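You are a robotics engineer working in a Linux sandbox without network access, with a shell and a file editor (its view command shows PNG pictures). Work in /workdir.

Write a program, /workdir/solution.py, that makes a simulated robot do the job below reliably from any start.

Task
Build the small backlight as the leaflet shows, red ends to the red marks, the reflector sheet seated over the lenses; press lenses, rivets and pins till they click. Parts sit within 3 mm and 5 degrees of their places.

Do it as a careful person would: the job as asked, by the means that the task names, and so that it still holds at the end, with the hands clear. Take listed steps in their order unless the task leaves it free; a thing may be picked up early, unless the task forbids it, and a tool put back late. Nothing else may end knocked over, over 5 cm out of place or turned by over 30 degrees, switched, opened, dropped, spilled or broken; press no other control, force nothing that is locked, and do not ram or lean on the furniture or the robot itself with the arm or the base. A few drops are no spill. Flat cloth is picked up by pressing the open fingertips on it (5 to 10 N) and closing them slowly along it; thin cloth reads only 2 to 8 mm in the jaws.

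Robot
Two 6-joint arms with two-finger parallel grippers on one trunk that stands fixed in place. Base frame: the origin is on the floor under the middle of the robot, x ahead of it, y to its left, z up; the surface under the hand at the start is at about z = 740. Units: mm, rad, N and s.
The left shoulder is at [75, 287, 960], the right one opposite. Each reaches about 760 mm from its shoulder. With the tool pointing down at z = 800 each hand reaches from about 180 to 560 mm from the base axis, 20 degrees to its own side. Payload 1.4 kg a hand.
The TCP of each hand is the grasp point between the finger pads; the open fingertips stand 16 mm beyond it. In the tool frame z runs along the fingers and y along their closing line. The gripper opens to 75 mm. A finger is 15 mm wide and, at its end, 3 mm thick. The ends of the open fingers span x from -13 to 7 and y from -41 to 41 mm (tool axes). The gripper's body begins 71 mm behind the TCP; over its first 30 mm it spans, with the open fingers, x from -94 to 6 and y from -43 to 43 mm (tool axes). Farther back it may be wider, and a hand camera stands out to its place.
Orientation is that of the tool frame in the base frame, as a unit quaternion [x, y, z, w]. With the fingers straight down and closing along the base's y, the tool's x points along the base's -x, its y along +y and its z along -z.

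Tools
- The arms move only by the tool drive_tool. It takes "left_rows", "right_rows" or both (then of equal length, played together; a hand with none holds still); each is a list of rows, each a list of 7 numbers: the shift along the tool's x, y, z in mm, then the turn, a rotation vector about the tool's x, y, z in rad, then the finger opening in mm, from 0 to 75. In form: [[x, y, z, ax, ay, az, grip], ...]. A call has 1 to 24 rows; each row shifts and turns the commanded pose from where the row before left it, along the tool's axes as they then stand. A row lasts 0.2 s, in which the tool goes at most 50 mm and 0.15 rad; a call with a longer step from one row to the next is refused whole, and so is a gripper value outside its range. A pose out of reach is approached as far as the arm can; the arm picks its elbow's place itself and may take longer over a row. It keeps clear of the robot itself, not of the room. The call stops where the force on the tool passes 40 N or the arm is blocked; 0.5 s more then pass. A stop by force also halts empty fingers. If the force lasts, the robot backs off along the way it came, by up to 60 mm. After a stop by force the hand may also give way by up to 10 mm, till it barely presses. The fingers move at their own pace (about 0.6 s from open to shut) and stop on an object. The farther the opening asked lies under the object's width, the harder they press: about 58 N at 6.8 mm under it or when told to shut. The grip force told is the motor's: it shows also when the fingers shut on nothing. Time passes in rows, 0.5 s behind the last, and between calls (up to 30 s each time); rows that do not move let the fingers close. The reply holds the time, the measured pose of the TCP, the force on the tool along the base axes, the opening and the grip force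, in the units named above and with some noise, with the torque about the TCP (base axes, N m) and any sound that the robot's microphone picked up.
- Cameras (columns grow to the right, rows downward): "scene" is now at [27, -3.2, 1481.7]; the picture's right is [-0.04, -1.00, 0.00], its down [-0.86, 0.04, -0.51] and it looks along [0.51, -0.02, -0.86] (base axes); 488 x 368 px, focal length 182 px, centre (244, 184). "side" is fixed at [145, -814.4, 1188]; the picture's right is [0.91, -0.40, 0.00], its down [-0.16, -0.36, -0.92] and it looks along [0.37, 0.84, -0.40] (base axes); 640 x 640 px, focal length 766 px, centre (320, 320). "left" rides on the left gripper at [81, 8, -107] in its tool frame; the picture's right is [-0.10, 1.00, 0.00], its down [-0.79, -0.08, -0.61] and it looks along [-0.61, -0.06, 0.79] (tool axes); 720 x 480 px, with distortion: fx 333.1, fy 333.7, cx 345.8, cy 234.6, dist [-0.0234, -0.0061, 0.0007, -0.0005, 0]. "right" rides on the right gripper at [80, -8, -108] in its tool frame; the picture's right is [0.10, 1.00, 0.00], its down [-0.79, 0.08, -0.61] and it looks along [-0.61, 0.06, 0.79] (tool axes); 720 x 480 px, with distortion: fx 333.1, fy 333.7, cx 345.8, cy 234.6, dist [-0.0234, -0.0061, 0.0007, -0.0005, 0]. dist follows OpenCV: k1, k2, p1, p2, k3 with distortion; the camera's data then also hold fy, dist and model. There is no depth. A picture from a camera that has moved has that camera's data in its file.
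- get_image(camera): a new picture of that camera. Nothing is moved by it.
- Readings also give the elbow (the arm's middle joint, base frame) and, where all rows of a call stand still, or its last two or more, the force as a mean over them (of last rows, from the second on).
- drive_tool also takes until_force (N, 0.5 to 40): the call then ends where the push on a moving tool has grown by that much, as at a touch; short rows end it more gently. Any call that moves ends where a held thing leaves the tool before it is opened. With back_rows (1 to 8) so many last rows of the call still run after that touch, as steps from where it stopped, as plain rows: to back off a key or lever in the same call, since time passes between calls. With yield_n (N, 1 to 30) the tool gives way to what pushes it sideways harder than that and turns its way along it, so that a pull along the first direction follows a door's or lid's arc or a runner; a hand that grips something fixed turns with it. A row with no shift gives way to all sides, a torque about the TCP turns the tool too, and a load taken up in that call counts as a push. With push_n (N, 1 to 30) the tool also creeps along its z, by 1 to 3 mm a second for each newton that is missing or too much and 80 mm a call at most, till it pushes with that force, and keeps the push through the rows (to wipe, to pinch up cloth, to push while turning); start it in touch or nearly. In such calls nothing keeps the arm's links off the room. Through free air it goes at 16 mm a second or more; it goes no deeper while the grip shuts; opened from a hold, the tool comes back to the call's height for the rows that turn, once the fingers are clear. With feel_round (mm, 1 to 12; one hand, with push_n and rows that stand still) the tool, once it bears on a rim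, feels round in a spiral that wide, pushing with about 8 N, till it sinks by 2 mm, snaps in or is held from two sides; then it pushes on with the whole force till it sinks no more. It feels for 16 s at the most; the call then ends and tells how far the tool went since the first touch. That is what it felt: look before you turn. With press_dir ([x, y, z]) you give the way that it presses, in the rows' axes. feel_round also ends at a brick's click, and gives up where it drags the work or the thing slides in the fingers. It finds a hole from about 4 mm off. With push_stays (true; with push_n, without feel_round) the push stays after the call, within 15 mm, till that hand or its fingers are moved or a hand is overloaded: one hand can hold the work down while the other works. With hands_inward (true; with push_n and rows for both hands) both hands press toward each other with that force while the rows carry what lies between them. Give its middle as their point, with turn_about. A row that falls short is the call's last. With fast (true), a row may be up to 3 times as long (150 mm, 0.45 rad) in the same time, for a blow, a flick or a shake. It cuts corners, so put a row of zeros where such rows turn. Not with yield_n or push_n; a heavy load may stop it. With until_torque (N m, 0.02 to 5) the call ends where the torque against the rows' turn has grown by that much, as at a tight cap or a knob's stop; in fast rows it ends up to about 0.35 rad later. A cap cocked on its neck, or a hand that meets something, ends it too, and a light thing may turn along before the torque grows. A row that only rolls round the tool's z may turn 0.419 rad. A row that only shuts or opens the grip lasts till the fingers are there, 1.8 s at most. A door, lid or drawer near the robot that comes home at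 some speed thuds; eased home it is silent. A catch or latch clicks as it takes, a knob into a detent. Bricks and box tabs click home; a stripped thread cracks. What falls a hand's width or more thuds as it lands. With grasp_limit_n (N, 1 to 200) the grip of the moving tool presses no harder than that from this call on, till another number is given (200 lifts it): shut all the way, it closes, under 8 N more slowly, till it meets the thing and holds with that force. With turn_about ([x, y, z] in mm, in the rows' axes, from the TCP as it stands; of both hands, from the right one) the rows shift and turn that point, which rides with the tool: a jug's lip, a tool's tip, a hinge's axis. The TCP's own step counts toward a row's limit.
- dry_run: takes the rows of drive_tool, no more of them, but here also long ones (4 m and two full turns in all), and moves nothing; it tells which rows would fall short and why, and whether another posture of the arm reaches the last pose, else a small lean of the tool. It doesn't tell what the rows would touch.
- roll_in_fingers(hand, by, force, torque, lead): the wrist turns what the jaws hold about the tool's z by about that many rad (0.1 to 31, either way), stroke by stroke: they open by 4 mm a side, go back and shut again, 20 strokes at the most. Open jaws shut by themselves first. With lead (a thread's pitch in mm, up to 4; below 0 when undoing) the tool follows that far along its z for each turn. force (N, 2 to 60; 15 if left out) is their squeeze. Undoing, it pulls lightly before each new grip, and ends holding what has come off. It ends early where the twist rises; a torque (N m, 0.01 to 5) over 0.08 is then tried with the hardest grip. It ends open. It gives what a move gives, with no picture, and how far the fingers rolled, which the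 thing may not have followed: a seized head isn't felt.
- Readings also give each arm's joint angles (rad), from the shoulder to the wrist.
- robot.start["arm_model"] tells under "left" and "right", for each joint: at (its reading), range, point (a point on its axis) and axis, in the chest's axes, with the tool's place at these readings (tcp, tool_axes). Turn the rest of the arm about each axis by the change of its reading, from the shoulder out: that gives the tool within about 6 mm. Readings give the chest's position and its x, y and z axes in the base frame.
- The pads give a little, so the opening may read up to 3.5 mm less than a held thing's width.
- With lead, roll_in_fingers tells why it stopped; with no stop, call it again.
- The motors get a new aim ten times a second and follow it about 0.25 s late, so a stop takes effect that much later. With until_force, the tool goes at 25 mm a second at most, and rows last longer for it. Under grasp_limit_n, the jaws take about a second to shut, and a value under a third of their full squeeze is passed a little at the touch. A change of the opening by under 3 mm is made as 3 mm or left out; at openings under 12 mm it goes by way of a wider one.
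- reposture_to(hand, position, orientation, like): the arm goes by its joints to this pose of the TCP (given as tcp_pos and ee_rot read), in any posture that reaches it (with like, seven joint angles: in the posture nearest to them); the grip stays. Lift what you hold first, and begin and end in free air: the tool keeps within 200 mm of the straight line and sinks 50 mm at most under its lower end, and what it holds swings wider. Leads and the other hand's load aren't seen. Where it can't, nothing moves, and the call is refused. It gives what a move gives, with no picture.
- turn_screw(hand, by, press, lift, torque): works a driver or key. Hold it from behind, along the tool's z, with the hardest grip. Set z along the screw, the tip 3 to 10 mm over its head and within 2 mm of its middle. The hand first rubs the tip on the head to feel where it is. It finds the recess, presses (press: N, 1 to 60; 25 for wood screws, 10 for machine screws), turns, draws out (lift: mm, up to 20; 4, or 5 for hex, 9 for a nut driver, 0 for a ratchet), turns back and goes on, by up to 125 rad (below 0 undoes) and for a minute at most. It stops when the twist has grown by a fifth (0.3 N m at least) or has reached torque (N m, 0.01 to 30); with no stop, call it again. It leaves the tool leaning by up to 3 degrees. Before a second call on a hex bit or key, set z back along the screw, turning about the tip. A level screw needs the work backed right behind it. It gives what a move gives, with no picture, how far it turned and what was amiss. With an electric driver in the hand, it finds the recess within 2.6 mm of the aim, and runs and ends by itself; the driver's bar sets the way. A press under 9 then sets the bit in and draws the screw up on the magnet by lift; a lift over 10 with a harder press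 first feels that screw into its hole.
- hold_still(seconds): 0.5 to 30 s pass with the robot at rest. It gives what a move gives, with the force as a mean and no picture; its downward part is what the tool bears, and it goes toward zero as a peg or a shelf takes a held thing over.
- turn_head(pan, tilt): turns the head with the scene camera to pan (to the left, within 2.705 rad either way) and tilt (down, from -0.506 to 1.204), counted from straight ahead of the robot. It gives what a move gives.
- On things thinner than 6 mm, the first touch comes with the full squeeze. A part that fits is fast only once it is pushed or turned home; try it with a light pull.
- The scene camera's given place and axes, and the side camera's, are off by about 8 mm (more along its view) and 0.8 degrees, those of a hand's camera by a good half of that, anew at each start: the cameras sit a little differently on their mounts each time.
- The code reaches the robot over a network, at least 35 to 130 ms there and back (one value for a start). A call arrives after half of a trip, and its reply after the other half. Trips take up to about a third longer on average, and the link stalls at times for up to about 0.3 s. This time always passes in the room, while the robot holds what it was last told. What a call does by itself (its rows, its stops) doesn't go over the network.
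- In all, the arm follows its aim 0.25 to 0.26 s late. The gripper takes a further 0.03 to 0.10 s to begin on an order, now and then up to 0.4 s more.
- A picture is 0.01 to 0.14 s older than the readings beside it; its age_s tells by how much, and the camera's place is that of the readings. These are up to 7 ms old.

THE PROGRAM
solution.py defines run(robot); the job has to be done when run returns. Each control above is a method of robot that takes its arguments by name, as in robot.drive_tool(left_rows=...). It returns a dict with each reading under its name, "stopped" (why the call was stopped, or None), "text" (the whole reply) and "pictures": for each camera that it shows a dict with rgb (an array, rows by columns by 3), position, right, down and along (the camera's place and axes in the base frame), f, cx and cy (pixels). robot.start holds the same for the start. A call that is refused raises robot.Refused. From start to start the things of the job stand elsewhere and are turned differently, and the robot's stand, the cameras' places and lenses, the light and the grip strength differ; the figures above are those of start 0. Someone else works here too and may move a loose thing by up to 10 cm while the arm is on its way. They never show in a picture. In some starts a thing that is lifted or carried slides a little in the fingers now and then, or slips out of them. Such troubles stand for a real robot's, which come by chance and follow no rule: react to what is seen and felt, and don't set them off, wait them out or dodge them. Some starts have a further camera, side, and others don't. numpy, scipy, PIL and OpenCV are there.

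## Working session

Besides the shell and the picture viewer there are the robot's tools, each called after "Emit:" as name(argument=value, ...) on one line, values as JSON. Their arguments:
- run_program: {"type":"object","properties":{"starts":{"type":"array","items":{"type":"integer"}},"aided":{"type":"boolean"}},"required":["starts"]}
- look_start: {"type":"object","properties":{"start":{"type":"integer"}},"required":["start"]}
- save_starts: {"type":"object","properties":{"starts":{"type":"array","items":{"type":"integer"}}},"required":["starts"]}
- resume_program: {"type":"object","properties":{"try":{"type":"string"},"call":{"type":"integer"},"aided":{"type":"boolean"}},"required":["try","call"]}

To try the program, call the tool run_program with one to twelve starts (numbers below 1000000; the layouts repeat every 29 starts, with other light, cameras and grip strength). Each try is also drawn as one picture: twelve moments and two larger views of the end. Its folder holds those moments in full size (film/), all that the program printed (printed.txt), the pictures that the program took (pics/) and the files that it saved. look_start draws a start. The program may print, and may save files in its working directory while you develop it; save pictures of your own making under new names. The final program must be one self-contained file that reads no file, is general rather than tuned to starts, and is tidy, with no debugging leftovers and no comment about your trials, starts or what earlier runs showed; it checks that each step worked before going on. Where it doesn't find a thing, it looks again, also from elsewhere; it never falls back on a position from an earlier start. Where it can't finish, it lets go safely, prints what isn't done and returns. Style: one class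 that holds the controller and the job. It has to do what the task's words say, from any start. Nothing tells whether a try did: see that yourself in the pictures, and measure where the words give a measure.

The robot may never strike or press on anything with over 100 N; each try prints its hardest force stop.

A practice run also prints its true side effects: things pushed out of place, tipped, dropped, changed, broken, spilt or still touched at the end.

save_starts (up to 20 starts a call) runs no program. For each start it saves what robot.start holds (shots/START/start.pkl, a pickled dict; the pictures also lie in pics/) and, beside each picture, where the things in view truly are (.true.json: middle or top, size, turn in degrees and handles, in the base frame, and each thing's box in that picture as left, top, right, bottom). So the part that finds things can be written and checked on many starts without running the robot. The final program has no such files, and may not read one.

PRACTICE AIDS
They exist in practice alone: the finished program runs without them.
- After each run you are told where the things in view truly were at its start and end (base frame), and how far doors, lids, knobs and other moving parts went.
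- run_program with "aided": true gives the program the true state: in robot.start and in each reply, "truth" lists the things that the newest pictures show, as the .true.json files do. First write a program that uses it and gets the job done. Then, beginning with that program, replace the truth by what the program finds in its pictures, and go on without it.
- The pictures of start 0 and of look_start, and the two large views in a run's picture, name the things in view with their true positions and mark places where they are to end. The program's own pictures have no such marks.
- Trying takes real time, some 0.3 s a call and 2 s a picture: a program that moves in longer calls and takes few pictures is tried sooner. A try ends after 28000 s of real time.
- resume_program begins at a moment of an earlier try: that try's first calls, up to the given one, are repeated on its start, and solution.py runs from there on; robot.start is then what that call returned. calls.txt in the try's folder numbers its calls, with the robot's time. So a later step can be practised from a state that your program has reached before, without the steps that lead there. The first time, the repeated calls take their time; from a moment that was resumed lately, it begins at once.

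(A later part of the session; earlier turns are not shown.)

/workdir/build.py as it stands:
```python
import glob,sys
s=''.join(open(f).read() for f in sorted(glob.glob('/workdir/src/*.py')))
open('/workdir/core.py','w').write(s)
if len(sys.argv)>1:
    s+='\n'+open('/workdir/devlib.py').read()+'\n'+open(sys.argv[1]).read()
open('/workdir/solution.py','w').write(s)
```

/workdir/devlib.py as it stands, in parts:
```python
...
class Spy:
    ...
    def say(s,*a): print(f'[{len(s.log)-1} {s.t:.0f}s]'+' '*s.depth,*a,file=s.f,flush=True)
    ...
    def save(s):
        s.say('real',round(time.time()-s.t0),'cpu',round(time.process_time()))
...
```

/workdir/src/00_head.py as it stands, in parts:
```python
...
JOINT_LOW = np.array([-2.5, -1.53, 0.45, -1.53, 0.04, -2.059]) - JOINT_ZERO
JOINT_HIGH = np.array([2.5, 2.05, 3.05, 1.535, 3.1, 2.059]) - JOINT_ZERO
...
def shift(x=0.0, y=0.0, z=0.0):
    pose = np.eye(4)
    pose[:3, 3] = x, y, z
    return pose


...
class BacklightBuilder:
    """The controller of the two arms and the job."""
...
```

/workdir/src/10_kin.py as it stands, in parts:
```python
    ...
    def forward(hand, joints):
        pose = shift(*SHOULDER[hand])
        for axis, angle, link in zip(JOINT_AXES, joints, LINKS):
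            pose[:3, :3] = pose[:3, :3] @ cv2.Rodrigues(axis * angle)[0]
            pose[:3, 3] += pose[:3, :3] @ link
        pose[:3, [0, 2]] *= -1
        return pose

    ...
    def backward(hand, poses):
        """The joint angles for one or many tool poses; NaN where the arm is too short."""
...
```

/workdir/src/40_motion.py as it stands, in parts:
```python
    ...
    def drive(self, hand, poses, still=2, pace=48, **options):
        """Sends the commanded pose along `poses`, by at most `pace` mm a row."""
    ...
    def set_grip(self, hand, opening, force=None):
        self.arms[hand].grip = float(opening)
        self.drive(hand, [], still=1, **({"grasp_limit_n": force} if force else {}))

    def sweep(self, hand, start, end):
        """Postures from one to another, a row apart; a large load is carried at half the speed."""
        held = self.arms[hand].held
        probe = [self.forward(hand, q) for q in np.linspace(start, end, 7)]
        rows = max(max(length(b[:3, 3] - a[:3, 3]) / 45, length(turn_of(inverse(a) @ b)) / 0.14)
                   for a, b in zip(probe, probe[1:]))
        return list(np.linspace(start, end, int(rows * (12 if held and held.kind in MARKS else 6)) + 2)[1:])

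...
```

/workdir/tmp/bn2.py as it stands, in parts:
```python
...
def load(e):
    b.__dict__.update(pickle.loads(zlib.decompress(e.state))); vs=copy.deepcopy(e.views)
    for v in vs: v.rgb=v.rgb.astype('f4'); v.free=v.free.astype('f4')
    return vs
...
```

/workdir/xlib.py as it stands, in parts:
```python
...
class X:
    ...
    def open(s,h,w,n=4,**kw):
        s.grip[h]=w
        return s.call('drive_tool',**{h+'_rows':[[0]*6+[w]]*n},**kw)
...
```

Emit:
run_program(starts=[1000,1001,1002,1003,1004,1005,1006,1007,1008,1009,1010,1011], aided=false)

```text
start 1000: the program ran to its end; ended at 1160 s after 687 calls; force stops 0; side effects: none; picture: runs/054_start1000/film.png
truly, at the start (base frame, mm): small backlight pan middle [473.0, 145.0, 759.0], turned -180.0 degrees; short backlight strip middle [455.0, -173.0, 765.0], turned 0.0 degrees; short backlight strip middle [455.0, -223.0, 765.0], turned 0.0 degrees; small reflector sheet middle [595.0, 455.0, 753.0], turned 25.0 degrees; clip-on lens middle [310.0, -280.0, 765.0], turned -90.0 degrees; clip-on lens middle [352.0, -280.0, 765.0], turned -90.0 degrees; clip-on lens middle [394.0, -280.0, 765.0], turned -90.0 degrees; clip-on lens middle [436.0, -280.0, 765.0], turned -90.0 degrees; clip-on lens middle [310.0, -330.0, 765.0], turned -90.0 degrees; clip-on lens middle [352.0, -330.0, 765.0], turned -90.0 degrees; clip-on lens middle [394.0, -330.0, 765.0], turned -90.0 degrees; clip-on lens middle [436.0, -330.0, 765.0], turned -90.0 degrees; push rivet middle [322.0, -406.0, 749.0], turned 139.0 degrees; push rivet middle [284.0, -53.0, 749.0], turned 55.0 degrees; push rivet middle [565.0, -405.0, 749.0], turned -112.0 degrees; push rivet middle [588.0, -71.0, 749.0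], turned -134.0 degrees
truly, at the end (base frame, mm): small backlight pan middle [473.0, 145.0, 759.0], turned -180.0 degrees; short backlight strip middle [472.0, 112.0, 751.0], turned -180.0 degrees; short backlight strip middle [472.0, 179.0, 751.0], turned -180.0 degrees; small reflector sheet middle [471.0, 146.0, 764.0], turned 0.0 degrees; clip-on lens middle [575.0, 112.0, 755.0], turned -38.0 degrees; clip-on lens middle [575.0, 180.0, 755.0], turned -39.0 degrees; clip-on lens middle [437.0, 179.0, 755.0], turned -70.0 degrees; clip-on lens middle [507.0, 180.0, 755.0], turned 9.0 degrees; clip-on lens middle [369.0, 178.0, 755.0], turned -69.0 degrees; clip-on lens middle [369.0, 112.0, 755.0], turned -29.0 degrees; clip-on lens middle [437.0, 112.0, 755.0], turned -29.0 degrees; clip-on lens middle [507.0, 112.0, 755.0], turned -38.0 degrees; push rivet middle [401.0, 204.0, 753.0], turned -79.0 degrees; push rivet middle [542.0, 87.0, 753.0], turned 84.0 degrees; push rivet middle [402.0, 86.0, 753.0], turned -42.0 degrees; push rivet middle [541.0, 205.0, 753.0], turned -82.0 degrees
The backlight is built.

start 1001: the program ran to its end; ended at 1341 s after 798 calls; force stops 0; side effects: none; picture: runs/054_start1001/film.png
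truly, at the start (base frame, mm): small backlight pan middle [484.0, 127.0, 759.0], turned -90.0 degrees; short backlight strip middle [453.0, -112.0, 765.0], turned -4.0 degrees; short backlight strip middle [449.0, -162.0, 765.0], turned -4.0 degrees; small reflector sheet middle [466.0, 533.0, 753.0], turned 32.0 degrees; clip-on lens middle [301.0, -209.0, 765.0], turned -94.0 degrees; clip-on lens middle [343.0, -211.0, 765.0], turned -94.0 degrees; clip-on lens middle [385.0, -214.0, 765.0], turned -94.0 degrees; clip-on lens middle [427.0, -217.0, 765.0], turned -94.0 degrees; clip-on lens middle [297.0, -258.0, 765.0], turned -94.0 degrees; clip-on lens middle [339.0, -261.0, 765.0], turned -94.0 degrees; clip-on lens middle [381.0, -264.0, 765.0], turned -94.0 degrees; clip-on lens middle [423.0, -267.0, 765.0], turned -94.0 degrees; push rivet middle [551.0, -382.0, 749.0], turned 91.0 degrees; push rivet middle [714.0, -242.0, 749.0], turned -145.0 degrees; push rivet middle [481.0, -397.0, 749.0], turned -136.0 degrees; push rivet middle [762.0, -329.0, 749.0], turned 77.0 degrees
truly, at the end (base frame, mm): small backlight pan middle [484.0, 127.0, 759.0], turned -90.0 degrees; short backlight strip middle [518.0, 126.0, 751.0], turned -90.0 degrees; short backlight strip middle [450.0, 126.0, 751.0], turned -90.0 degrees; small reflector sheet middle [484.0, 127.0, 764.0], turned -91.0 degrees; clip-on lens middle [518.0, 23.0, 755.0], turned -61.0 degrees; clip-on lens middle [518.0, 91.0, 755.0], turned -60.0 degrees; clip-on lens middle [518.0, 229.0, 755.0], turned -50.0 degrees; clip-on lens middle [450.0, 23.0, 755.0], turned -71.0 degrees; clip-on lens middle [518.0, 161.0, 755.0], turned -40.0 degrees; clip-on lens middle [451.0, 229.0,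 755.0], turned -31.0 degrees; clip-on lens middle [450.0, 161.0, 755.0], turned -21.0 degrees; clip-on lens middle [450.0, 91.0, 755.0], turned -60.0 degrees; push rivet middle [543.0, 56.0, 753.0], turned 131.0 degrees; push rivet middle [425.0, 56.0, 753.0], turned -54.0 degrees; push rivet middle [543.0, 196.0, 753.0], turned -34.0 degrees; push rivet middle [425.0, 196.0, 753.0], turned 86.0 degrees
Setback: the pin is not where it was
The backlight is built.

start 1002: the program ran to its end; ended at 801 s after 453 calls; force stops 0; side effects: none; picture: runs/054_start1002/film.png
truly, at the start (base frame, mm): small backlight pan middle [473.0, 83.0, 759.0], turned -89.0 degrees; short backlight strip middle [436.0, -177.0, 765.0], turned 0.0 degrees; short backlight strip middle [436.0, -227.0, 765.0], turned 0.0 degrees; small reflector sheet middle [553.0, 408.0, 753.0], turned 7.0 degrees; clip-on lens middle [291.0, -284.0, 765.0], turned -90.0 degrees; clip-on lens middle [333.0, -284.0, 765.0], turned -90.0 degrees; clip-on lens middle [375.0, -284.0, 765.0], turned -90.0 degrees; clip-on lens middle [417.0, -284.0, 765.0], turned -90.0 degrees; clip-on lens middle [291.0, -334.0, 765.0], turned -90.0 degrees; clip-on lens middle [333.0, -334.0, 765.0], turned -90.0 degrees; clip-on lens middle [375.0, -334.0, 765.0], turned -90.0 degrees; clip-on lens middle [417.0, -334.0, 765.0], turned -90.0 degrees; push rivet middle [762.0, -349.0, 749.0], turned 98.0 degrees; push rivet middle [632.0, -416.0, 749.0], turned -136.0 degrees; push rivet middle [607.0, -289.0, 752.0], turned -116.0 degrees; push rivet middle [395.0, -134.0, 749.0], turned 104.0 degrees
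truly, at the end (base frame, mm): small backlight pan middle [473.0, 83.0, 759.0], turned -89.0 degrees; short backlight strip middle [507.0, 83.0, 751.0], turned -89.0 degrees; short backlight strip middle [440.0, 81.0, 751.0], turned -89.0 degrees; small reflector sheet middle [474.0, 82.0, 764.0], turned -89.0 degrees; clip-on lens middle [507.0, 118.0, 755.0], turned -18.0 degrees; clip-on lens middle [505.0, 186.0, 755.0], turned -48.0 degrees; clip-on lens middle [440.0, 46.0, 755.0], turned -48.0 degrees; clip-on lens middle [508.0, 48.0, 755.0], turned -48.0 degrees; clip-on lens middle [437.0, 184.0, 755.0], turned -109.0 degrees; clip-on lens middle [439.0, 116.0, 755.0], turned -99.0 degrees; clip-on lens middle [442.0, -22.0, 755.0], turned -38.0 degrees; clip-on lens middle [510.0, -20.0, 755.0], turned -59.0 degrees; push rivet middle [762.0, -349.0, 749.0], turned 98.0 degrees; push rivet middle [665.0, -344.0, 749.0], turned 86.0 degrees; push rivet middle [607.0, -289.0, 752.0], turned -116.0 degrees; push rivet middle [395.0, -134.0, 749.0], turned 104.0 degrees
Setback: the sheet has slipped
Setback: no hand can bring a sheet to its place
Setback: no hand can bring a sheet to its place
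Setback: no hand can bring a sheet to its place
Setback: no hand can bring a sheet to its place
Setback: no hand can bring a sheet to its place
Setback: no hand can bring a sheet to its place
Setback: no hand can bring a sheet to its place
Setback: no hand can bring a sheet to its place
Setback: no hand can bring a sheet to its place
Setback: no hand can bring a sheet to its place
Setback: no hand can bring a sheet to its place
Setback: no hand can bring a sheet to its place
Setback: no hand can bring a sheet to its place
Setback: no hand can bring a sheet to its place
Stopped because no hand can bring a sheet to its place. Not fitted: 1 x sheet, 4 x rivet, 4 x pin

start 1003: the program ran to its end; ended at 1282 s after 800 calls; force stops 10, the hardest at 191 N; side effects: none; picture: runs/054_start1003/film.png
truly, at the start (base frame, mm): small backlight pan middle [457.0, 170.0, 759.0], turned 12.0 degrees; short backlight strip middle [428.0, -108.0, 765.0], turned 0.0 degrees; short backlight strip middle [428.0, -158.0, 765.0], turned 0.0 degrees; small reflector sheet middle [470.0, 468.0, 753.0], turned -10.0 degrees; clip-on lens middle [284.0, -216.0, 765.0], turned -90.0 degrees; clip-on lens middle [326.0, -216.0, 765.0], turned -90.0 degrees; clip-on lens middle [368.0, -216.0, 765.0], turned -90.0 degrees; clip-on lens middle [410.0, -215.0, 765.0], turned -90.0 degrees; clip-on lens middle [284.0, -266.0, 765.0], turned -90.0 degrees; clip-on lens middle [326.0, -266.0, 765.0], turned -90.0 degrees; clip-on lens middle [368.0, -266.0, 765.0], turned -90.0 degrees; clip-on lens middle [410.0, -265.0, 765.0], turned -90.0 degrees; push rivet middle [315.0, -352.0, 749.0], turned -11.0 degrees; push rivet middle [659.0, -257.0, 749.0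], turned -51.0 degrees; push rivet middle [293.0, -1.0, 749.0], turned 80.0 degrees; push rivet middle [543.0, -346.0, 749.0], turned -57.0 degrees
truly, at the end (base frame, mm): small backlight pan middle [457.0, 169.0, 759.0], turned 11.0 degrees; short backlight strip middle [465.0, 135.0, 751.0], turned 11.0 degrees; short backlight strip middle [452.0, 202.0, 751.0], turned 11.0 degrees; small reflector sheet middle [460.0, 169.0, 764.0], turned 11.0 degrees; clip-on lens middle [566.0, 156.0, 755.0], turned -33.0 degrees; clip-on lens middle [553.0, 222.0, 755.0], turned -39.0 degrees; clip-on lens middle [500.0, 142.0, 755.0], turned -48.0 degrees; clip-on lens middle [431.0, 129.0, 755.0], turned -58.0 degrees; clip-on lens middle [486.0, 209.0, 755.0], turned -27.0 degrees; clip-on lens middle [351.0, 182.0, 755.0], turned -59.0 degrees; clip-on lens middle [364.0, 115.0, 755.0], turned -49.0 degrees; clip-on lens middle [417.0, 195.0, 755.0], turned -49.0 degrees; push rivet middle [516.0, 241.0, 753.0], turned 81.0 degrees; push rivet middle [402.0, 97.0, 753.0], turned -37.0 degrees; push rivet middle [378.0, 213.0, 753.0], turned -6.0 degrees; push rivet middle [539.0, 125.0, 753.0], turned -38.0 degrees
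Setback: the sheet has slipped
Setback: the rivet did not come into the jaws
Setback: stopped in row 7 (left hand): the force on the tool passed its limit at 45 N (the readings are from after the stop); the commanded pose is now the measured one
Setback: stopped in row 1 (left hand): the force on the tool passed its limit at 171 N (the readings are from after the stop); the commanded pose is now the measured one
Setback: stopped in row 7 (left hand): the force on the tool passed its limit at 54 N (the readings are from after the stop); the commanded pose is now the measured one
Setback: stopped in row 4 (left hand): the force on the tool passed its limit at 40 N (the readings are from after the stop); the commanded pose is now the measured one
Setback: stopped in row 1 (left hand): the force on the tool passed its limit at 100 N (the readings are from after the stop); the commanded pose is now the measured one
Setback: stopped in row 1 (left hand): the force on the tool passed its limit at 40 N (the readings are from after the stop); the commanded pose is now the measured one
Setback: stopped in row 7 (left hand): the force on the tool passed its limit at 51 N (the readings are from after the stop); the commanded pose is now the measured one
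Setback: stopped in row 2 (left hand): the force on the tool passed its limit at 52 N (the readings are from after the stop); the commanded pose is now the measured one
Setback: stopped in row 1 (left hand): the force on the tool passed its limit at 40 N (the readings are from after the stop); the commanded pose is now the measured one
The backlight is built.

start 1004: the program ran to its end; ended at 1141 s after 761 calls; force stops 0; side effects: none; picture: runs/054_start1004/film.png
truly, at the start (base frame, mm): small backlight pan middle [480.0, 147.0, 759.0], turned -88.0 degrees; short backlight strip middle [455.0, -123.0, 765.0], turned 0.0 degrees; short backlight strip middle [455.0, -173.0, 765.0], turned 0.0 degrees; small reflector sheet middle [465.0, 480.0, 753.0], turned 2.0 degrees; clip-on lens middle [310.0, -230.0, 765.0], turned -90.0 degrees; clip-on lens middle [352.0, -230.0, 765.0], turned -90.0 degrees; clip-on lens middle [394.0, -230.0, 765.0], turned -90.0 degrees; clip-on lens middle [436.0, -230.0, 765.0], turned -90.0 degrees; clip-on lens middle [310.0, -280.0, 765.0], turned -90.0 degrees; clip-on lens middle [352.0, -280.0, 765.0], turned -90.0 degrees; clip-on lens middle [394.0, -280.0, 765.0], turned -90.0 degrees; clip-on lens middle [436.0, -280.0, 765.0], turned -90.0 degrees; push rivet middle [401.0, -384.0, 749.0], turned 16.0 degrees; push rivet middle [466.0, -334.0, 749.0], turned -109.0 degrees; push rivet middle [731.0, -179.0, 749.0], turned 65.0 degrees; push rivet middle [337.0, -72.0, 749.0], turned -178.0 degrees
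truly, at the end (base frame, mm): small backlight pan middle [480.0, 147.0, 759.0], turned -88.0 degrees; short backlight strip middle [515.0, 146.0, 751.0], turned -88.0 degrees; short backlight strip middle [447.0, 144.0, 751.0], turned -88.0 degrees; small reflector sheet middle [465.0, 480.0, 753.0], turned 2.0 degrees; clip-on lens middle [516.0, 111.0, 755.0], turned -48.0 degrees; clip-on lens middle [514.0, 181.0, 755.0], turned -39.0 degrees; clip-on lens middle [511.0, 249.0, 755.0], turned -28.0 degrees; clip-on lens middle [518.0, 43.0, 755.0], turned -60.0 degrees; clip-on lens middle [446.0, 179.0, 755.0], turned -35.0 degrees; clip-on lens middle [443.0, 247.0, 755.0], turned -28.0 degrees; clip-on lens middle [448.0, 109.0, 755.0], turned -40.0 degrees; clip-on lens middle [450.0, 41.0, 755.0], turned -48.0 degrees; push rivet middle [401.0, -384.0, 749.0], turned 16.0 degrees; push rivet middle [466.0, -334.0, 749.0], turned -109.0 degrees; push rivet middle [731.0, -179.0, 749.0], turned 65.0 degrees; push rivet middle [337.0, -72.0, 749.0], turned -178.0 degrees
Setback: the sheet has slipped
Setback: the sheet has slipped
Setback: the sheet has slipped
Setback: the sheet has slipped
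Setback: the sheet has slipped
Setback: the sheet has slipped
Setback: the sheet has slipped
Setback: the sheet has slipped
Setback: the sheet has slipped
Setback: the sheet has slipped
Setback: the sheet has slipped
Setback: the sheet has slipped
Setback: the sheet has slipped
Setback: the sheet has slipped
Setback: the sheet has slipped
The left hand could not finish clearing up: the sheet has slipped
Stopped because the sheet has slipped. Not fitted: 1 x sheet, 4 x rivet, 4 x pin

start 1005: the program ran to its end; ended at 1233 s after 757 calls; force stops 0; side effects: none; picture: runs/054_start1005/film.png
truly, at the start (base frame, mm): small backlight pan middle [385.0, 279.0, 759.0], turned 99.0 degrees; short backlight strip middle [410.0, 37.0, 765.0], turned 0.0 degrees; short backlight strip middle [410.0, -13.0, 765.0], turned 0.0 degrees; small reflector sheet middle [390.0, 624.0, 753.0], turned -1.0 degrees; clip-on lens middle [265.0, -70.0, 765.0], turned -90.0 degrees; clip-on lens middle [307.0, -70.0, 765.0], turned -90.0 degrees; clip-on lens middle [349.0, -70.0, 765.0], turned -90.0 degrees; clip-on lens middle [391.0, -70.0, 765.0], turned -90.0 degrees; clip-on lens middle [265.0, -120.0, 765.0], turned -90.0 degrees; clip-on lens middle [307.0, -120.0, 765.0], turned -90.0 degrees; clip-on lens middle [349.0, -120.0, 765.0], turned -90.0 degrees; clip-on lens middle [391.0, -120.0, 765.0], turned -90.0 degrees; push rivet middle [729.0, -167.0, 749.0], turned 125.0 degrees; push rivet middle [553.0, 274.0, 749.0], turned 155.0 degrees; push rivet middle [549.0, 209.0, 749.0], turned 53.0 degrees; push rivet middle [594.0, -184.0, 749.0], turned -11.0 degrees
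truly, at the end (base frame, mm): small backlight pan middle [384.0, 280.0, 759.0], turned 99.0 degrees; short backlight strip middle [417.0, 286.0, 751.0], turned 99.0 degrees; short backlight strip middle [350.0, 275.0, 751.0], turned 99.0 degrees; small reflector sheet middle [382.0, 282.0, 764.0], turned -81.0 degrees; clip-on lens middle [433.0, 185.0, 755.0], turned -50.0 degrees; clip-on lens middle [423.0, 252.0, 755.0], turned -40.0 degrees; clip-on lens middle [401.0, 388.0, 755.0], turned -30.0 degrees; clip-on lens middle [356.0, 241.0, 755.0], turned -50.0 degrees; clip-on lens middle [411.0, 321.0, 755.0], turned -20.0 degrees; clip-on lens middle [367.0, 174.0, 755.0], turned -51.0 degrees; clip-on lens middle [345.0, 310.0, 755.0], turned -30.0 degrees; clip-on lens middle [334.0, 377.0, 755.0], turned -30.0 degrees; push rivet middle [314.0, 341.0, 753.0], turned 160.0 degrees; push rivet middle [453.0, 222.0, 753.0], turned 149.0 degrees; push rivet middle [430.0, 360.0, 753.0], turned 143.0 degrees; push rivet middle [336.0, 203.0, 753.0], turned 40.0 degrees
Setback: the rivet is not where it was
The backlight is built.

start 1006: the program ran to its end; ended at 1076 s after 659 calls; force stops 0; side effects: none; picture: runs/054_start1006/film.png
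truly, at the start (base frame, mm): small backlight pan middle [451.0, 104.0, 759.0], turned -88.0 degrees; short backlight strip middle [455.0, -173.0, 765.0], turned 0.0 degrees; short backlight strip middle [455.0, -223.0, 765.0], turned 0.0 degrees; small reflector sheet middle [536.0, 466.0, 753.0], turned -165.0 degrees; clip-on lens middle [310.0, -280.0, 765.0], turned -90.0 degrees; clip-on lens middle [352.0, -280.0, 765.0], turned -90.0 degrees; clip-on lens middle [394.0, -280.0, 765.0], turned -90.0 degrees; clip-on lens middle [436.0, -280.0, 765.0], turned -90.0 degrees; clip-on lens middle [310.0, -330.0, 765.0], turned -90.0 degrees; clip-on lens middle [352.0, -330.0, 765.0], turned -90.0 degrees; clip-on lens middle [394.0, -330.0, 765.0], turned -90.0 degrees; clip-on lens middle [436.0, -330.0, 765.0], turned -90.0 degrees; push rivet middle [359.0, -398.0, 749.0], turned 45.0 degrees; push rivet middle [671.0, -407.0, 749.0], turned -70.0 degrees; push rivet middle [280.0, -41.0, 749.0], turned 163.0 degrees; push rivet middle [542.0, -447.0, 749.0], turned 101.0 degrees
truly, at the end (base frame, mm): small backlight pan middle [451.0, 105.0, 759.0], turned -88.0 degrees; short backlight strip middle [485.0, 104.0, 751.0], turned -88.0 degrees; short backlight strip middle [417.0, 101.0, 751.0], turned -88.0 degrees; small reflector sheet middle [450.0, 103.0, 764.0], turned 92.0 degrees; clip-on lens middle [481.0, 207.0, 755.0], turned -27.0 degrees; clip-on lens middle [416.0, 136.0, 755.0], turned -89.0 degrees; clip-on lens middle [484.0, 139.0, 755.0], turned -89.0 degrees; clip-on lens middle [487.0, 69.0, 755.0], turned -59.0 degrees; clip-on lens middle [413.0, 204.0, 755.0], turned -118.0 degrees; clip-on lens middle [419.0, 66.0, 755.0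], turned -38.0 degrees; clip-on lens middle [421.0, -2.0, 755.0], turned -47.0 degrees; clip-on lens middle [489.0, 1.0, 755.0], turned -48.0 degrees; push rivet middle [395.0, 31.0, 753.0], turned 110.0 degrees; push rivet middle [389.0, 171.0, 753.0], turned -9.0 degrees; push rivet middle [513.0, 35.0, 753.0], turned -175.0 degrees; push rivet middle [507.0, 175.0, 753.0], turned 162.0 degrees
Setback: the strip is not where it was
The backlight is built.

start 1007: the program ran to its end; ended at 968 s after 637 calls; force stops 0; side effects: none; picture: runs/054_start1007/film.png
truly, at the start (base frame, mm): small backlight pan middle [530.0, 281.0, 759.0], turned -90.0 degrees; short backlight strip middle [505.0, 27.0, 765.0], turned 0.0 degrees; short backlight strip middle [505.0, -23.0, 765.0], turned 0.0 degrees; small reflector sheet middle [480.0, 682.0, 753.0], turned -106.0 degrees; clip-on lens middle [360.0, -80.0, 765.0], turned -90.0 degrees; clip-on lens middle [402.0, -80.0, 765.0], turned -90.0 degrees; clip-on lens middle [444.0, -80.0, 765.0], turned -90.0 degrees; clip-on lens middle [486.0, -80.0, 765.0], turned -90.0 degrees; clip-on lens middle [360.0, -130.0, 765.0], turned -90.0 degrees; clip-on lens middle [402.0, -130.0, 765.0], turned -90.0 degrees; clip-on lens middle [444.0, -130.0, 765.0], turned -90.0 degrees; clip-on lens middle [486.0, -130.0, 765.0], turned -90.0 degrees; push rivet middle [754.0, -107.0, 749.0], turned 164.0 degrees; push rivet middle [328.0, -54.0, 749.0], turned 179.0 degrees; push rivet middle [377.0, 117.0, 749.0], turned 156.0 degrees; push rivet middle [468.0, -185.0, 749.0], turned -153.0 degrees
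truly, at the end (base frame, mm): small backlight pan middle [530.0, 281.0, 759.0], turned -90.0 degrees; short backlight strip middle [565.0, 280.0, 751.0], turned -90.0 degrees; short backlight strip middle [497.0, 280.0, 751.0], turned -90.0 degrees; small reflector sheet middle [530.0, 280.0, 764.0], turned -90.0 degrees; clip-on lens middle [565.0, 177.0, 755.0], turned -50.0 degrees; clip-on lens middle [565.0, 383.0, 755.0], turned -31.0 degrees; clip-on lens middle [565.0, 315.0, 755.0], turned -40.0 degrees; clip-on lens middle [497.0, 383.0, 755.0], turned -50.0 degrees; clip-on lens middle [565.0, 245.0, 755.0], turned -40.0 degrees; clip-on lens middle [497.0, 177.0, 755.0], turned -61.0 degrees; clip-on lens middle [497.0, 245.0, 755.0], turned -41.0 degrees; clip-on lens middle [497.0, 315.0, 755.0], turned -39.0 degrees; push rivet middle [471.0, 350.0, 753.0], turned -163.0 degrees; push rivet middle [589.0, 210.0, 753.0], turned -148.0 degrees; push rivet middle [589.0, 350.0, 753.0], turned -171.0 degrees; push rivet middle [471.0, 210.0, 753.0], turned -152.0 degrees
The backlight is built.

start 1008: the program ran to its end; ended at 1314 s after 746 calls; force stops 0; side effects: none; picture: runs/054_start1008/film.png
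truly, at the start (base frame, mm): small backlight pan middle [522.0, 158.0, 759.0], turned -84.0 degrees; short backlight strip middle [505.0, -123.0, 765.0], turned 0.0 degrees; short backlight strip middle [505.0, -173.0, 765.0], turned 0.0 degrees; small reflector sheet middle [580.0, 540.0, 753.0], turned 20.0 degrees; clip-on lens middle [360.0, -230.0, 765.0], turned -90.0 degrees; clip-on lens middle [402.0, -230.0, 765.0], turned -90.0 degrees; clip-on lens middle [444.0, -230.0, 765.0], turned -90.0 degrees; clip-on lens middle [486.0, -230.0, 765.0], turned -90.0 degrees; clip-on lens middle [360.0, -280.0, 765.0], turned -90.0 degrees; clip-on lens middle [402.0, -280.0, 765.0], turned -90.0 degrees; clip-on lens middle [444.0, -280.0, 765.0], turned -90.0 degrees; clip-on lens middle [486.0, -280.0, 765.0], turned -90.0 degrees; push rivet middle [351.0, 18.0, 749.0], turned -30.0 degrees; push rivet middle [315.0, -172.0, 749.0], turned 100.0 degrees; push rivet middle [471.0, -428.0, 749.0], turned 49.0 degrees; push rivet middle [715.0, -166.0, 747.0], turned -131.0 degrees
truly, at the end (base frame, mm): small backlight pan middle [522.0, 158.0, 759.0], turned -84.0 degrees; short backlight strip middle [556.0, 160.0, 751.0], turned -84.0 degrees; short backlight strip middle [488.0, 153.0, 751.0], turned -84.0 degrees; small reflector sheet middle [521.0, 156.0, 764.0], turned -84.0 degrees; clip-on lens middle [566.0, 57.0, 755.0], turned -55.0 degrees; clip-on lens middle [559.0, 125.0, 755.0], turned -36.0 degrees; clip-on lens middle [546.0, 262.0, 755.0], turned -83.0 degrees; clip-on lens middle [498.0, 51.0, 755.0], turned -75.0 degrees; clip-on lens middle [552.0, 194.0, 755.0], turned -85.0 degrees; clip-on lens middle [478.0, 256.0, 755.0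], turned -83.0 degrees; clip-on lens middle [485.0, 188.0, 755.0], turned -14.0 degrees; clip-on lens middle [492.0, 118.0, 755.0], turned -54.0 degrees; push rivet middle [587.0, 93.0, 753.0], turned -13.0 degrees; push rivet middle [574.0, 232.0, 753.0], turned 158.0 degrees; push rivet middle [470.0, 81.0, 753.0], turned 105.0 degrees; push rivet middle [456.0, 221.0, 753.0], turned 20.0 degrees
The backlight is built.

start 1009: the program ran to its end; ended at 1120 s after 710 calls; force stops 0; side effects: none; picture: runs/054_start1009/film.png
truly, at the start (base frame, mm): small backlight pan middle [383.0, 290.0, 759.0], turned -80.0 degrees; short backlight strip middle [405.0, 27.0, 765.0], turned 0.0 degrees; short backlight strip middle [405.0, -23.0, 765.0], turned 0.0 degrees; small reflector sheet middle [419.0, 686.0, 753.0], turned -90.0 degrees; clip-on lens middle [260.0, -80.0, 765.0], turned -90.0 degrees; clip-on lens middle [302.0, -80.0, 765.0], turned -90.0 degrees; clip-on lens middle [344.0, -80.0, 765.0], turned -90.0 degrees; clip-on lens middle [386.0, -80.0, 765.0], turned -90.0 degrees; clip-on lens middle [260.0, -130.0, 765.0], turned -90.0 degrees; clip-on lens middle [302.0, -130.0, 765.0], turned -90.0 degrees; clip-on lens middle [344.0, -130.0, 765.0], turned -90.0 degrees; clip-on lens middle [386.0, -130.0, 765.0], turned -90.0 degrees; push rivet middle [610.0, -161.0, 749.0], turned 133.0 degrees; push rivet middle [220.0, -69.0, 749.0], turned -84.0 degrees; push rivet middle [665.0, -67.0, 749.0], turned 41.0 degrees; push rivet middle [606.0, 248.0, 749.0], turned -101.0 degrees
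truly, at the end (base frame, mm): small backlight pan middle [383.0, 290.0, 759.0], turned -80.0 degrees; short backlight strip middle [417.0, 295.0, 751.0], turned -80.0 degrees; short backlight strip middle [350.0, 283.0, 751.0], turned -80.0 degrees; small reflector sheet middle [382.0, 289.0, 764.0], turned -80.0 degrees; clip-on lens middle [435.0, 193.0, 755.0], turned -50.0 degrees; clip-on lens middle [423.0, 260.0, 755.0], turned -40.0 degrees; clip-on lens middle [411.0, 329.0, 755.0], turned -40.0 degrees; clip-on lens middle [356.0, 248.0, 755.0], turned -50.0 degrees; clip-on lens middle [400.0, 396.0, 755.0], turned -8.0 degrees; clip-on lens middle [368.0, 181.0, 755.0], turned -50.0 degrees; clip-on lens middle [333.0, 384.0, 755.0], turned -10.0 degrees; clip-on lens middle [344.0, 317.0, 755.0], turned -30.0 degrees; push rivet middle [337.0, 209.0, 753.0], turned -168.0 degrees; push rivet middle [453.0, 229.0, 753.0], turned -25.0 degrees; push rivet middle [313.0, 347.0, 753.0], turned -179.0 degrees; push rivet middle [430.0, 367.0, 753.0], turned -95.0 degrees
The backlight is built.

start 1010: the program ran to its end; ended at 1058 s after 646 calls; force stops 0; side effects: none; picture: runs/054_start1010/film.png
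truly, at the start (base frame, mm): small backlight pan middle [417.0, 236.0, 759.0], turned -87.0 degrees; short backlight strip middle [405.0, -23.0, 765.0], turned 0.0 degrees; short backlight strip middle [405.0, -73.0, 765.0], turned 0.0 degrees; small reflector sheet middle [445.0, 640.0, 753.0], turned -17.0 degrees; clip-on lens middle [260.0, -130.0, 765.0], turned -90.0 degrees; clip-on lens middle [302.0, -130.0, 765.0], turned -90.0 degrees; clip-on lens middle [344.0, -130.0, 765.0], turned -90.0 degrees; clip-on lens middle [386.0, -130.0, 765.0], turned -90.0 degrees; clip-on lens middle [260.0, -180.0, 765.0], turned -90.0 degrees; clip-on lens middle [302.0, -180.0, 765.0], turned -90.0 degrees; clip-on lens middle [344.0, -180.0, 765.0], turned -90.0 degrees; clip-on lens middle [386.0, -180.0, 765.0], turned -90.0 degrees; push rivet middle [274.0, 72.0, 749.0], turned 36.0 degrees; push rivet middle [570.0, -253.0, 749.0], turned -104.0 degrees; push rivet middle [325.0, -232.0, 749.0], turned -98.0 degrees; push rivet middle [573.0, 41.0, 749.0], turned -38.0 degrees
truly, at the end (base frame, mm): small backlight pan middle [417.0, 236.0, 759.0], turned -87.0 degrees; short backlight strip middle [452.0, 236.0, 751.0], turned -87.0 degrees; short backlight strip middle [383.0, 232.0, 751.0], turned -87.0 degrees; small reflector sheet middle [416.0, 234.0, 764.0], turned -87.0 degrees; clip-on lens middle [457.0, 133.0, 755.0], turned -47.0 degrees; clip-on lens middle [453.0, 201.0, 755.0], turned -47.0 degrees; clip-on lens middle [450.0, 271.0, 755.0], turned -36.0 degrees; clip-on lens middle [388.0, 129.0, 755.0], turned -67.0 degrees; clip-on lens middle [446.0, 339.0, 755.0], turned -16.0 degrees; clip-on lens middle [385.0, 197.0, 755.0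], turned -47.0 degrees; clip-on lens middle [381.0, 267.0, 755.0], turned -26.0 degrees; clip-on lens middle [378.0, 335.0, 755.0], turned -17.0 degrees; push rivet middle [480.0, 167.0, 753.0], turned 66.0 degrees; push rivet middle [355.0, 301.0, 753.0], turned 178.0 degrees; push rivet middle [362.0, 161.0, 753.0], turned -94.0 degrees; push rivet middle [473.0, 307.0, 753.0], turned -40.0 degrees
The backlight is built.

start 1011: the program ran to its end; ended at 1137 s after 679 calls; force stops 0; side effects: none; picture: runs/054_start1011/film.png
truly, at the start (base frame, mm): small backlight pan middle [463.0, 146.0, 759.0], turned -96.0 degrees; short backlight strip middle [455.0, -123.0, 765.0], turned 0.0 degrees; short backlight strip middle [455.0, -173.0, 765.0], turned 0.0 degrees; small reflector sheet middle [455.0, 531.0, 753.0], turned -31.0 degrees; clip-on lens middle [310.0, -230.0, 765.0], turned -90.0 degrees; clip-on lens middle [352.0, -230.0, 765.0], turned -90.0 degrees; clip-on lens middle [394.0, -230.0, 765.0], turned -90.0 degrees; clip-on lens middle [436.0, -230.0, 765.0], turned -90.0 degrees; clip-on lens middle [310.0, -280.0, 765.0], turned -90.0 degrees; clip-on lens middle [352.0, -280.0, 765.0], turned -90.0 degrees; clip-on lens middle [394.0, -280.0, 765.0], turned -90.0 degrees; clip-on lens middle [436.0, -280.0, 765.0], turned -90.0 degrees; push rivet middle [772.0, -183.0, 749.0], turned -41.0 degrees; push rivet middle [677.0, -257.0, 749.0], turned 91.0 degrees; push rivet middle [620.0, -337.0, 749.0], turned 51.0 degrees; push rivet middle [432.0, -78.0, 749.0], turned 48.0 degrees
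truly, at the end (base frame, mm): small backlight pan middle [463.0, 146.0, 759.0], turned -96.0 degrees; short backlight strip middle [497.0, 141.0, 751.0], turned -96.0 degrees; short backlight strip middle [429.0, 147.0, 751.0], turned -96.0 degrees; small reflector sheet middle [462.0, 145.0, 764.0], turned -95.0 degrees; clip-on lens middle [493.0, 106.0, 755.0], turned -37.0 degrees; clip-on lens middle [500.0, 176.0, 755.0], turned -45.0 degrees; clip-on lens middle [507.0, 244.0, 755.0], turned -34.0 degrees; clip-on lens middle [487.0, 39.0, 755.0], turned -57.0 degrees; clip-on lens middle [433.0, 182.0, 755.0], turned -35.0 degrees; clip-on lens middle [439.0, 249.0, 755.0], turned -45.0 degrees; clip-on lens middle [426.0, 112.0, 755.0], turned -56.0 degrees; clip-on lens middle [419.0, 44.0, 755.0], turned -47.0 degrees; push rivet middle [411.0, 220.0, 753.0], turned -63.0 degrees; push rivet middle [397.0, 80.0, 753.0], turned 177.0 degrees; push rivet middle [528.0, 208.0, 753.0], turned 131.0 degrees; push rivet middle [515.0, 69.0, 753.0], turned 63.0 degrees
The backlight is built.
```

```bash
cd /workdir; ls runs/054_start1000 runs/054_start1000/film; ls runs/054_start1000/pics | tail -5; tail -5 runs/054_start1000/calls.txt | cut -c1-250
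```

```text
runs/054_start1000:
calls.txt
film
film.png
pics
printed.txt
solution.py

runs/054_start1000/film:
00_0s.png
01_39s.png
02_85s.png
03_134s.png
04_203s.png
05_280s.png
06_391s.png
07_538s.png
08_739s.png
09_864s.png
10_1010s.png
11_1160s.png
734_left.png
736_left.json
736_left.png
738_left.json
738_left.png
683 1151.3 s drive_tool
684 1151.4 s get_image
685 1155.2 s drive_tool
686 1155.3 s get_image
687 1159.7 s drive_tool
```

```bash
cd /workdir && cat runs/054_start1003/printed.txt | cut -c1-100 | head -5; grep -vc "drive_tool$\|get_image$" runs/054_start1003/calls.txt; grep -v "drive_tool$\|get_image$" runs/054_start1003/calls.txt | cut -c1-170 | head -30; ls runs/054_start1003/pics | wc -l; ls runs/054_start1003/pics | sort -n | grep png | sed 's/.png//' | tr '\n' ' ' | cut -c900-3000; cat runs/054_start1003/pics/$(ls runs/054_start1003/pics | sort -n | grep json | tail -1)
```

```text
Setback: the sheet has slipped
Setback: the rivet did not come into the jaws
Setback: stopped in row 7 (left hand): the force on the tool passed its limit at 45 N (the readings 
Setback: stopped in row 1 (left hand): the force on the tool passed its limit at 171 N (the readings
Setback: stopped in row 7 (left hand): the force on the tool passed its limit at 54 N (the readings 
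0
362
6_left 438_left 448_left 450_left 452_left 454_left 458_left 462_scene 464_left 466_left 468_left 472_left 474_left 482_left 484_left 490_left 492_left 500_left 502_left 504_left 511_scene 513_left 515_scene 517_right 519_right 521_right 523_right 530_right 532_right 545_right 547_right 551_right 553_right 562_left 564_left 569_left 571_left 582_right 585_right 590_right 592_right 604_left 606_left 610_left 613_left 631_scene 633_left 635_left 637_left 639_left 641_left 643_left 645_left 649_left 651_left 660_right 662_right 667_right 669_right 683_left 685_left 687_left 689_left 697_left 699_left 710_left 712_left 717_left 719_left 725_left 740_left 753_right 755_right 760_right 762_right 774_right 785_right 787_right 794_right 796_right 805_right 821_right 836_right 849_left 851_left 
{"position": [252.4, 152.4, 942.9], "right": [-0.2752, 0.9561, -0.1008], "down": [0.6383, 0.26, 0.7246], "along": [0.7189, 0.1351, -0.6818], "f": 333.1, "cx": 345.8, "cy": 234.6, "fy": 333.7, "dist": [-0.0234, -0.0061, 0.0007, -0.0005, 0], "model": "radial", "age_s": 0.041}
```

View /workdir/runs/054_start1003/film.png

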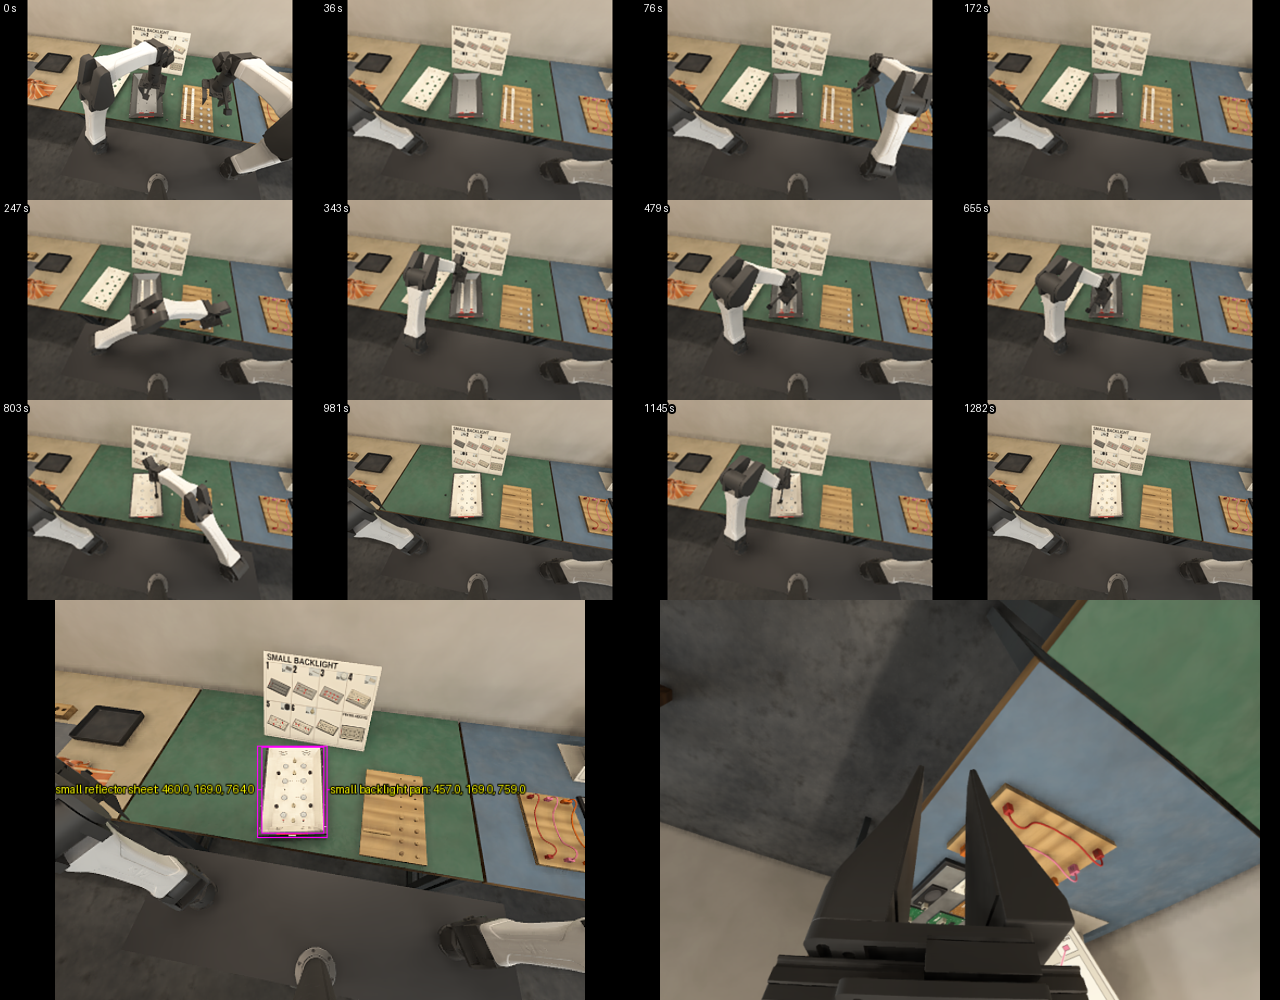

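```bash
cd /workdir && python3 - <<'E'
import cv2,numpy as np,json
d='runs/054_start1003/pics/'
ims=[]
for n in '592_right 604_left 606_left 610_left 613_left 631_scene'.split():
    im=cv2.resize(cv2.imread(d+n+'.png'),(600,400)); cv2.putText(im,n,(5,20),0,.7,(0,255,255),2); ims.append(im)
    j=json.load(open(d+n+'.json')); print(n,j['position'],j['right'],j['along'])
cv2.imwrite('tmp/m.png',np.vstack([np.hstack(ims[k:k+2]) for k in range(0,6,2)]))
E
sed -n 555,590p runs/054_start1003/calls.txt | tr '\n' ';'; ls -la runs/054_start1003
```

```text
592_right [278.1, 58.3, 827.2] [-0.2659, 0.9625, -0.0541] [0.9156, 0.2346, -0.3264]
604_left [239.8, 85.1, 839.5] [0.9882, 0.0986, 0.1167] [0.0858, -0.9901, 0.1105]
606_left [238.7, 86.4, 776.4] [0.9895, 0.0875, 0.1143] [0.075, -0.9911, 0.1095]
610_left [242.0, 85.6, 815.2] [0.9886, 0.0897, 0.121] [0.0764, -0.9908, 0.1115]
613_left [394.3, 430.7, 851.2] [0.3998, 0.7355, -0.547] [0.3475, -0.6739, -0.6521]
631_scene [23.4, 12.3, 1479.1] [0.174, -0.9847, 0.0] [0.4759, 0.0841, -0.8755]
555 923.9 s drive_tool;556 925.0 s drive_tool;557 930.0 s drive_tool;558 930.0 s get_image;559 932.3 s drive_tool;560 932.3 s get_image;561 933.6 s drive_tool;562 935.0 s drive_tool;563 936.5 s drive_tool;564 936.6 s get_image;565 948.9 s drive_tool;566 949.0 s get_image;567 950.7 s drive_tool;568 951.9 s drive_tool;569 952.6 s drive_tool;570 954.9 s drive_tool;571 957.4 s drive_tool;572 958.9 s drive_tool;573 961.0 s drive_tool;574 962.3 s drive_tool;575 963.6 s drive_tool;576 964.1 s drive_tool;577 966.5 s drive_tool;578 968.1 s drive_tool;579 969.3 s drive_tool;580 969.9 s drive_tool;581 974.5 s drive_tool;582 979.9 s drive_tool;583 981.1 s drive_tool;584 981.1 s get_image;585 986.1 s drive_tool;586 986.2 s get_image;587 993.9 s drive_tool;588 994.0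 s get_image;589 996.6 s drive_tool;590 996.6 s get_image;total 1392
drwxr-xr-x   4 agent agent    4096 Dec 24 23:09 .
drwxr-xr-x 166 agent agent    4096 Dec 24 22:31 ..
-rw-r--r--   1 agent agent   18279 Jan  1  1970 calls.txt
drwxr-xr-x   2 agent agent    4096 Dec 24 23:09 film
-rw-r--r--   1 agent agent 1255814 Jan  1  1970 film.png
drwxr-xr-x   2 agent agent   16384 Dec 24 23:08 pics
-rw-r--r--   1 agent agent    1624 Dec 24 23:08 printed.txt
-rw-r--r--   1 agent agent  111520 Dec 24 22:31 solution.py
```

View /workdir/tmp/m.png

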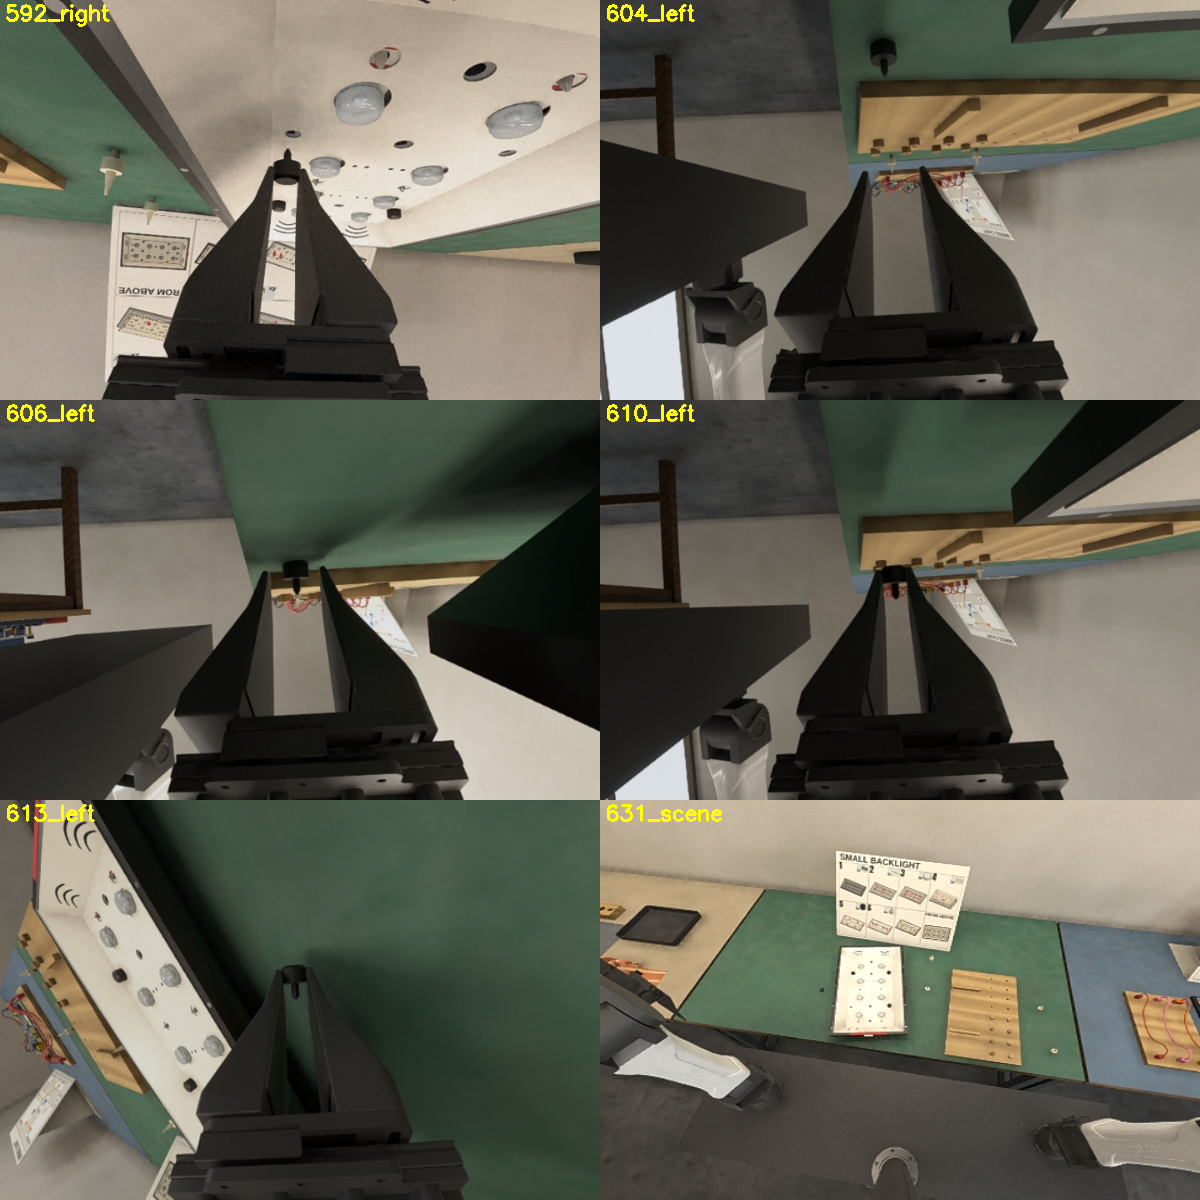

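```bash
cd /workdir && cat > tmp/t_jam.py <<'E'
def run(robot):
    r=Spy(robot)
    b=r.b=BacklightBuilder(r); h='left'; a=b.arms[h]
    cam=np.eye(4); R_=np.array([0.3998,0.7355,-0.547]); A=np.array([0.3475,-0.6739,-0.6521]); cam[:3,:3]=np.array([R_,np.cross(A,R_),A]).T; cam[:3,3]=394.3,430.7,851.2
    u,_,vt=np.linalg.svd(cam[:3,:3]); cam[:3,:3]=u@vt
    T=cam@inverse(a.mount); r.say('T',T[:3,3],b.backward(h,T),b.backward(h,shift(z=-35)@T),JOINT_LOW,JOINT_HIGH)
    def st(t): r.say(t,b.forward(h,a.joints)[:3,3],a.command[2,3].round(1),'F',a.force,'w',a.width)
    try:
        a.grip=12.5
        q=b.backward(h,shift(z=80)@T)
        b.drive(h,[b.forward(h,k) for k in b.sweep(h,a.joints,q)]); b.drive(h,[shift(z=10)@T],pace=14); st('hover')
        f0=a.force[2]; z=10
        while z>-60:
            z-=2; b.drive(h,[shift(z=z)@T],pace=14); st('down')
            if a.force[2]-f0>3: break
        for extra in (4,2,0,-2):
            a.grip=12.5; b.drive(h,[shift(z=z+15)@T],pace=14); b.drive(h,[shift(z=z+extra)@T],pace=14); st(f'at {extra}')
            b.set_grip(h,23); st('opened')
            if b.reading['stopped']: break
            b.drive(h,[shift(z=z+35)@T],pace=14); st('risen')
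    except Exception: r.say(traceback.format_exc())
    r.save()
E
python3 build.py tmp/t_jam.py
```

```text
(no output)
```

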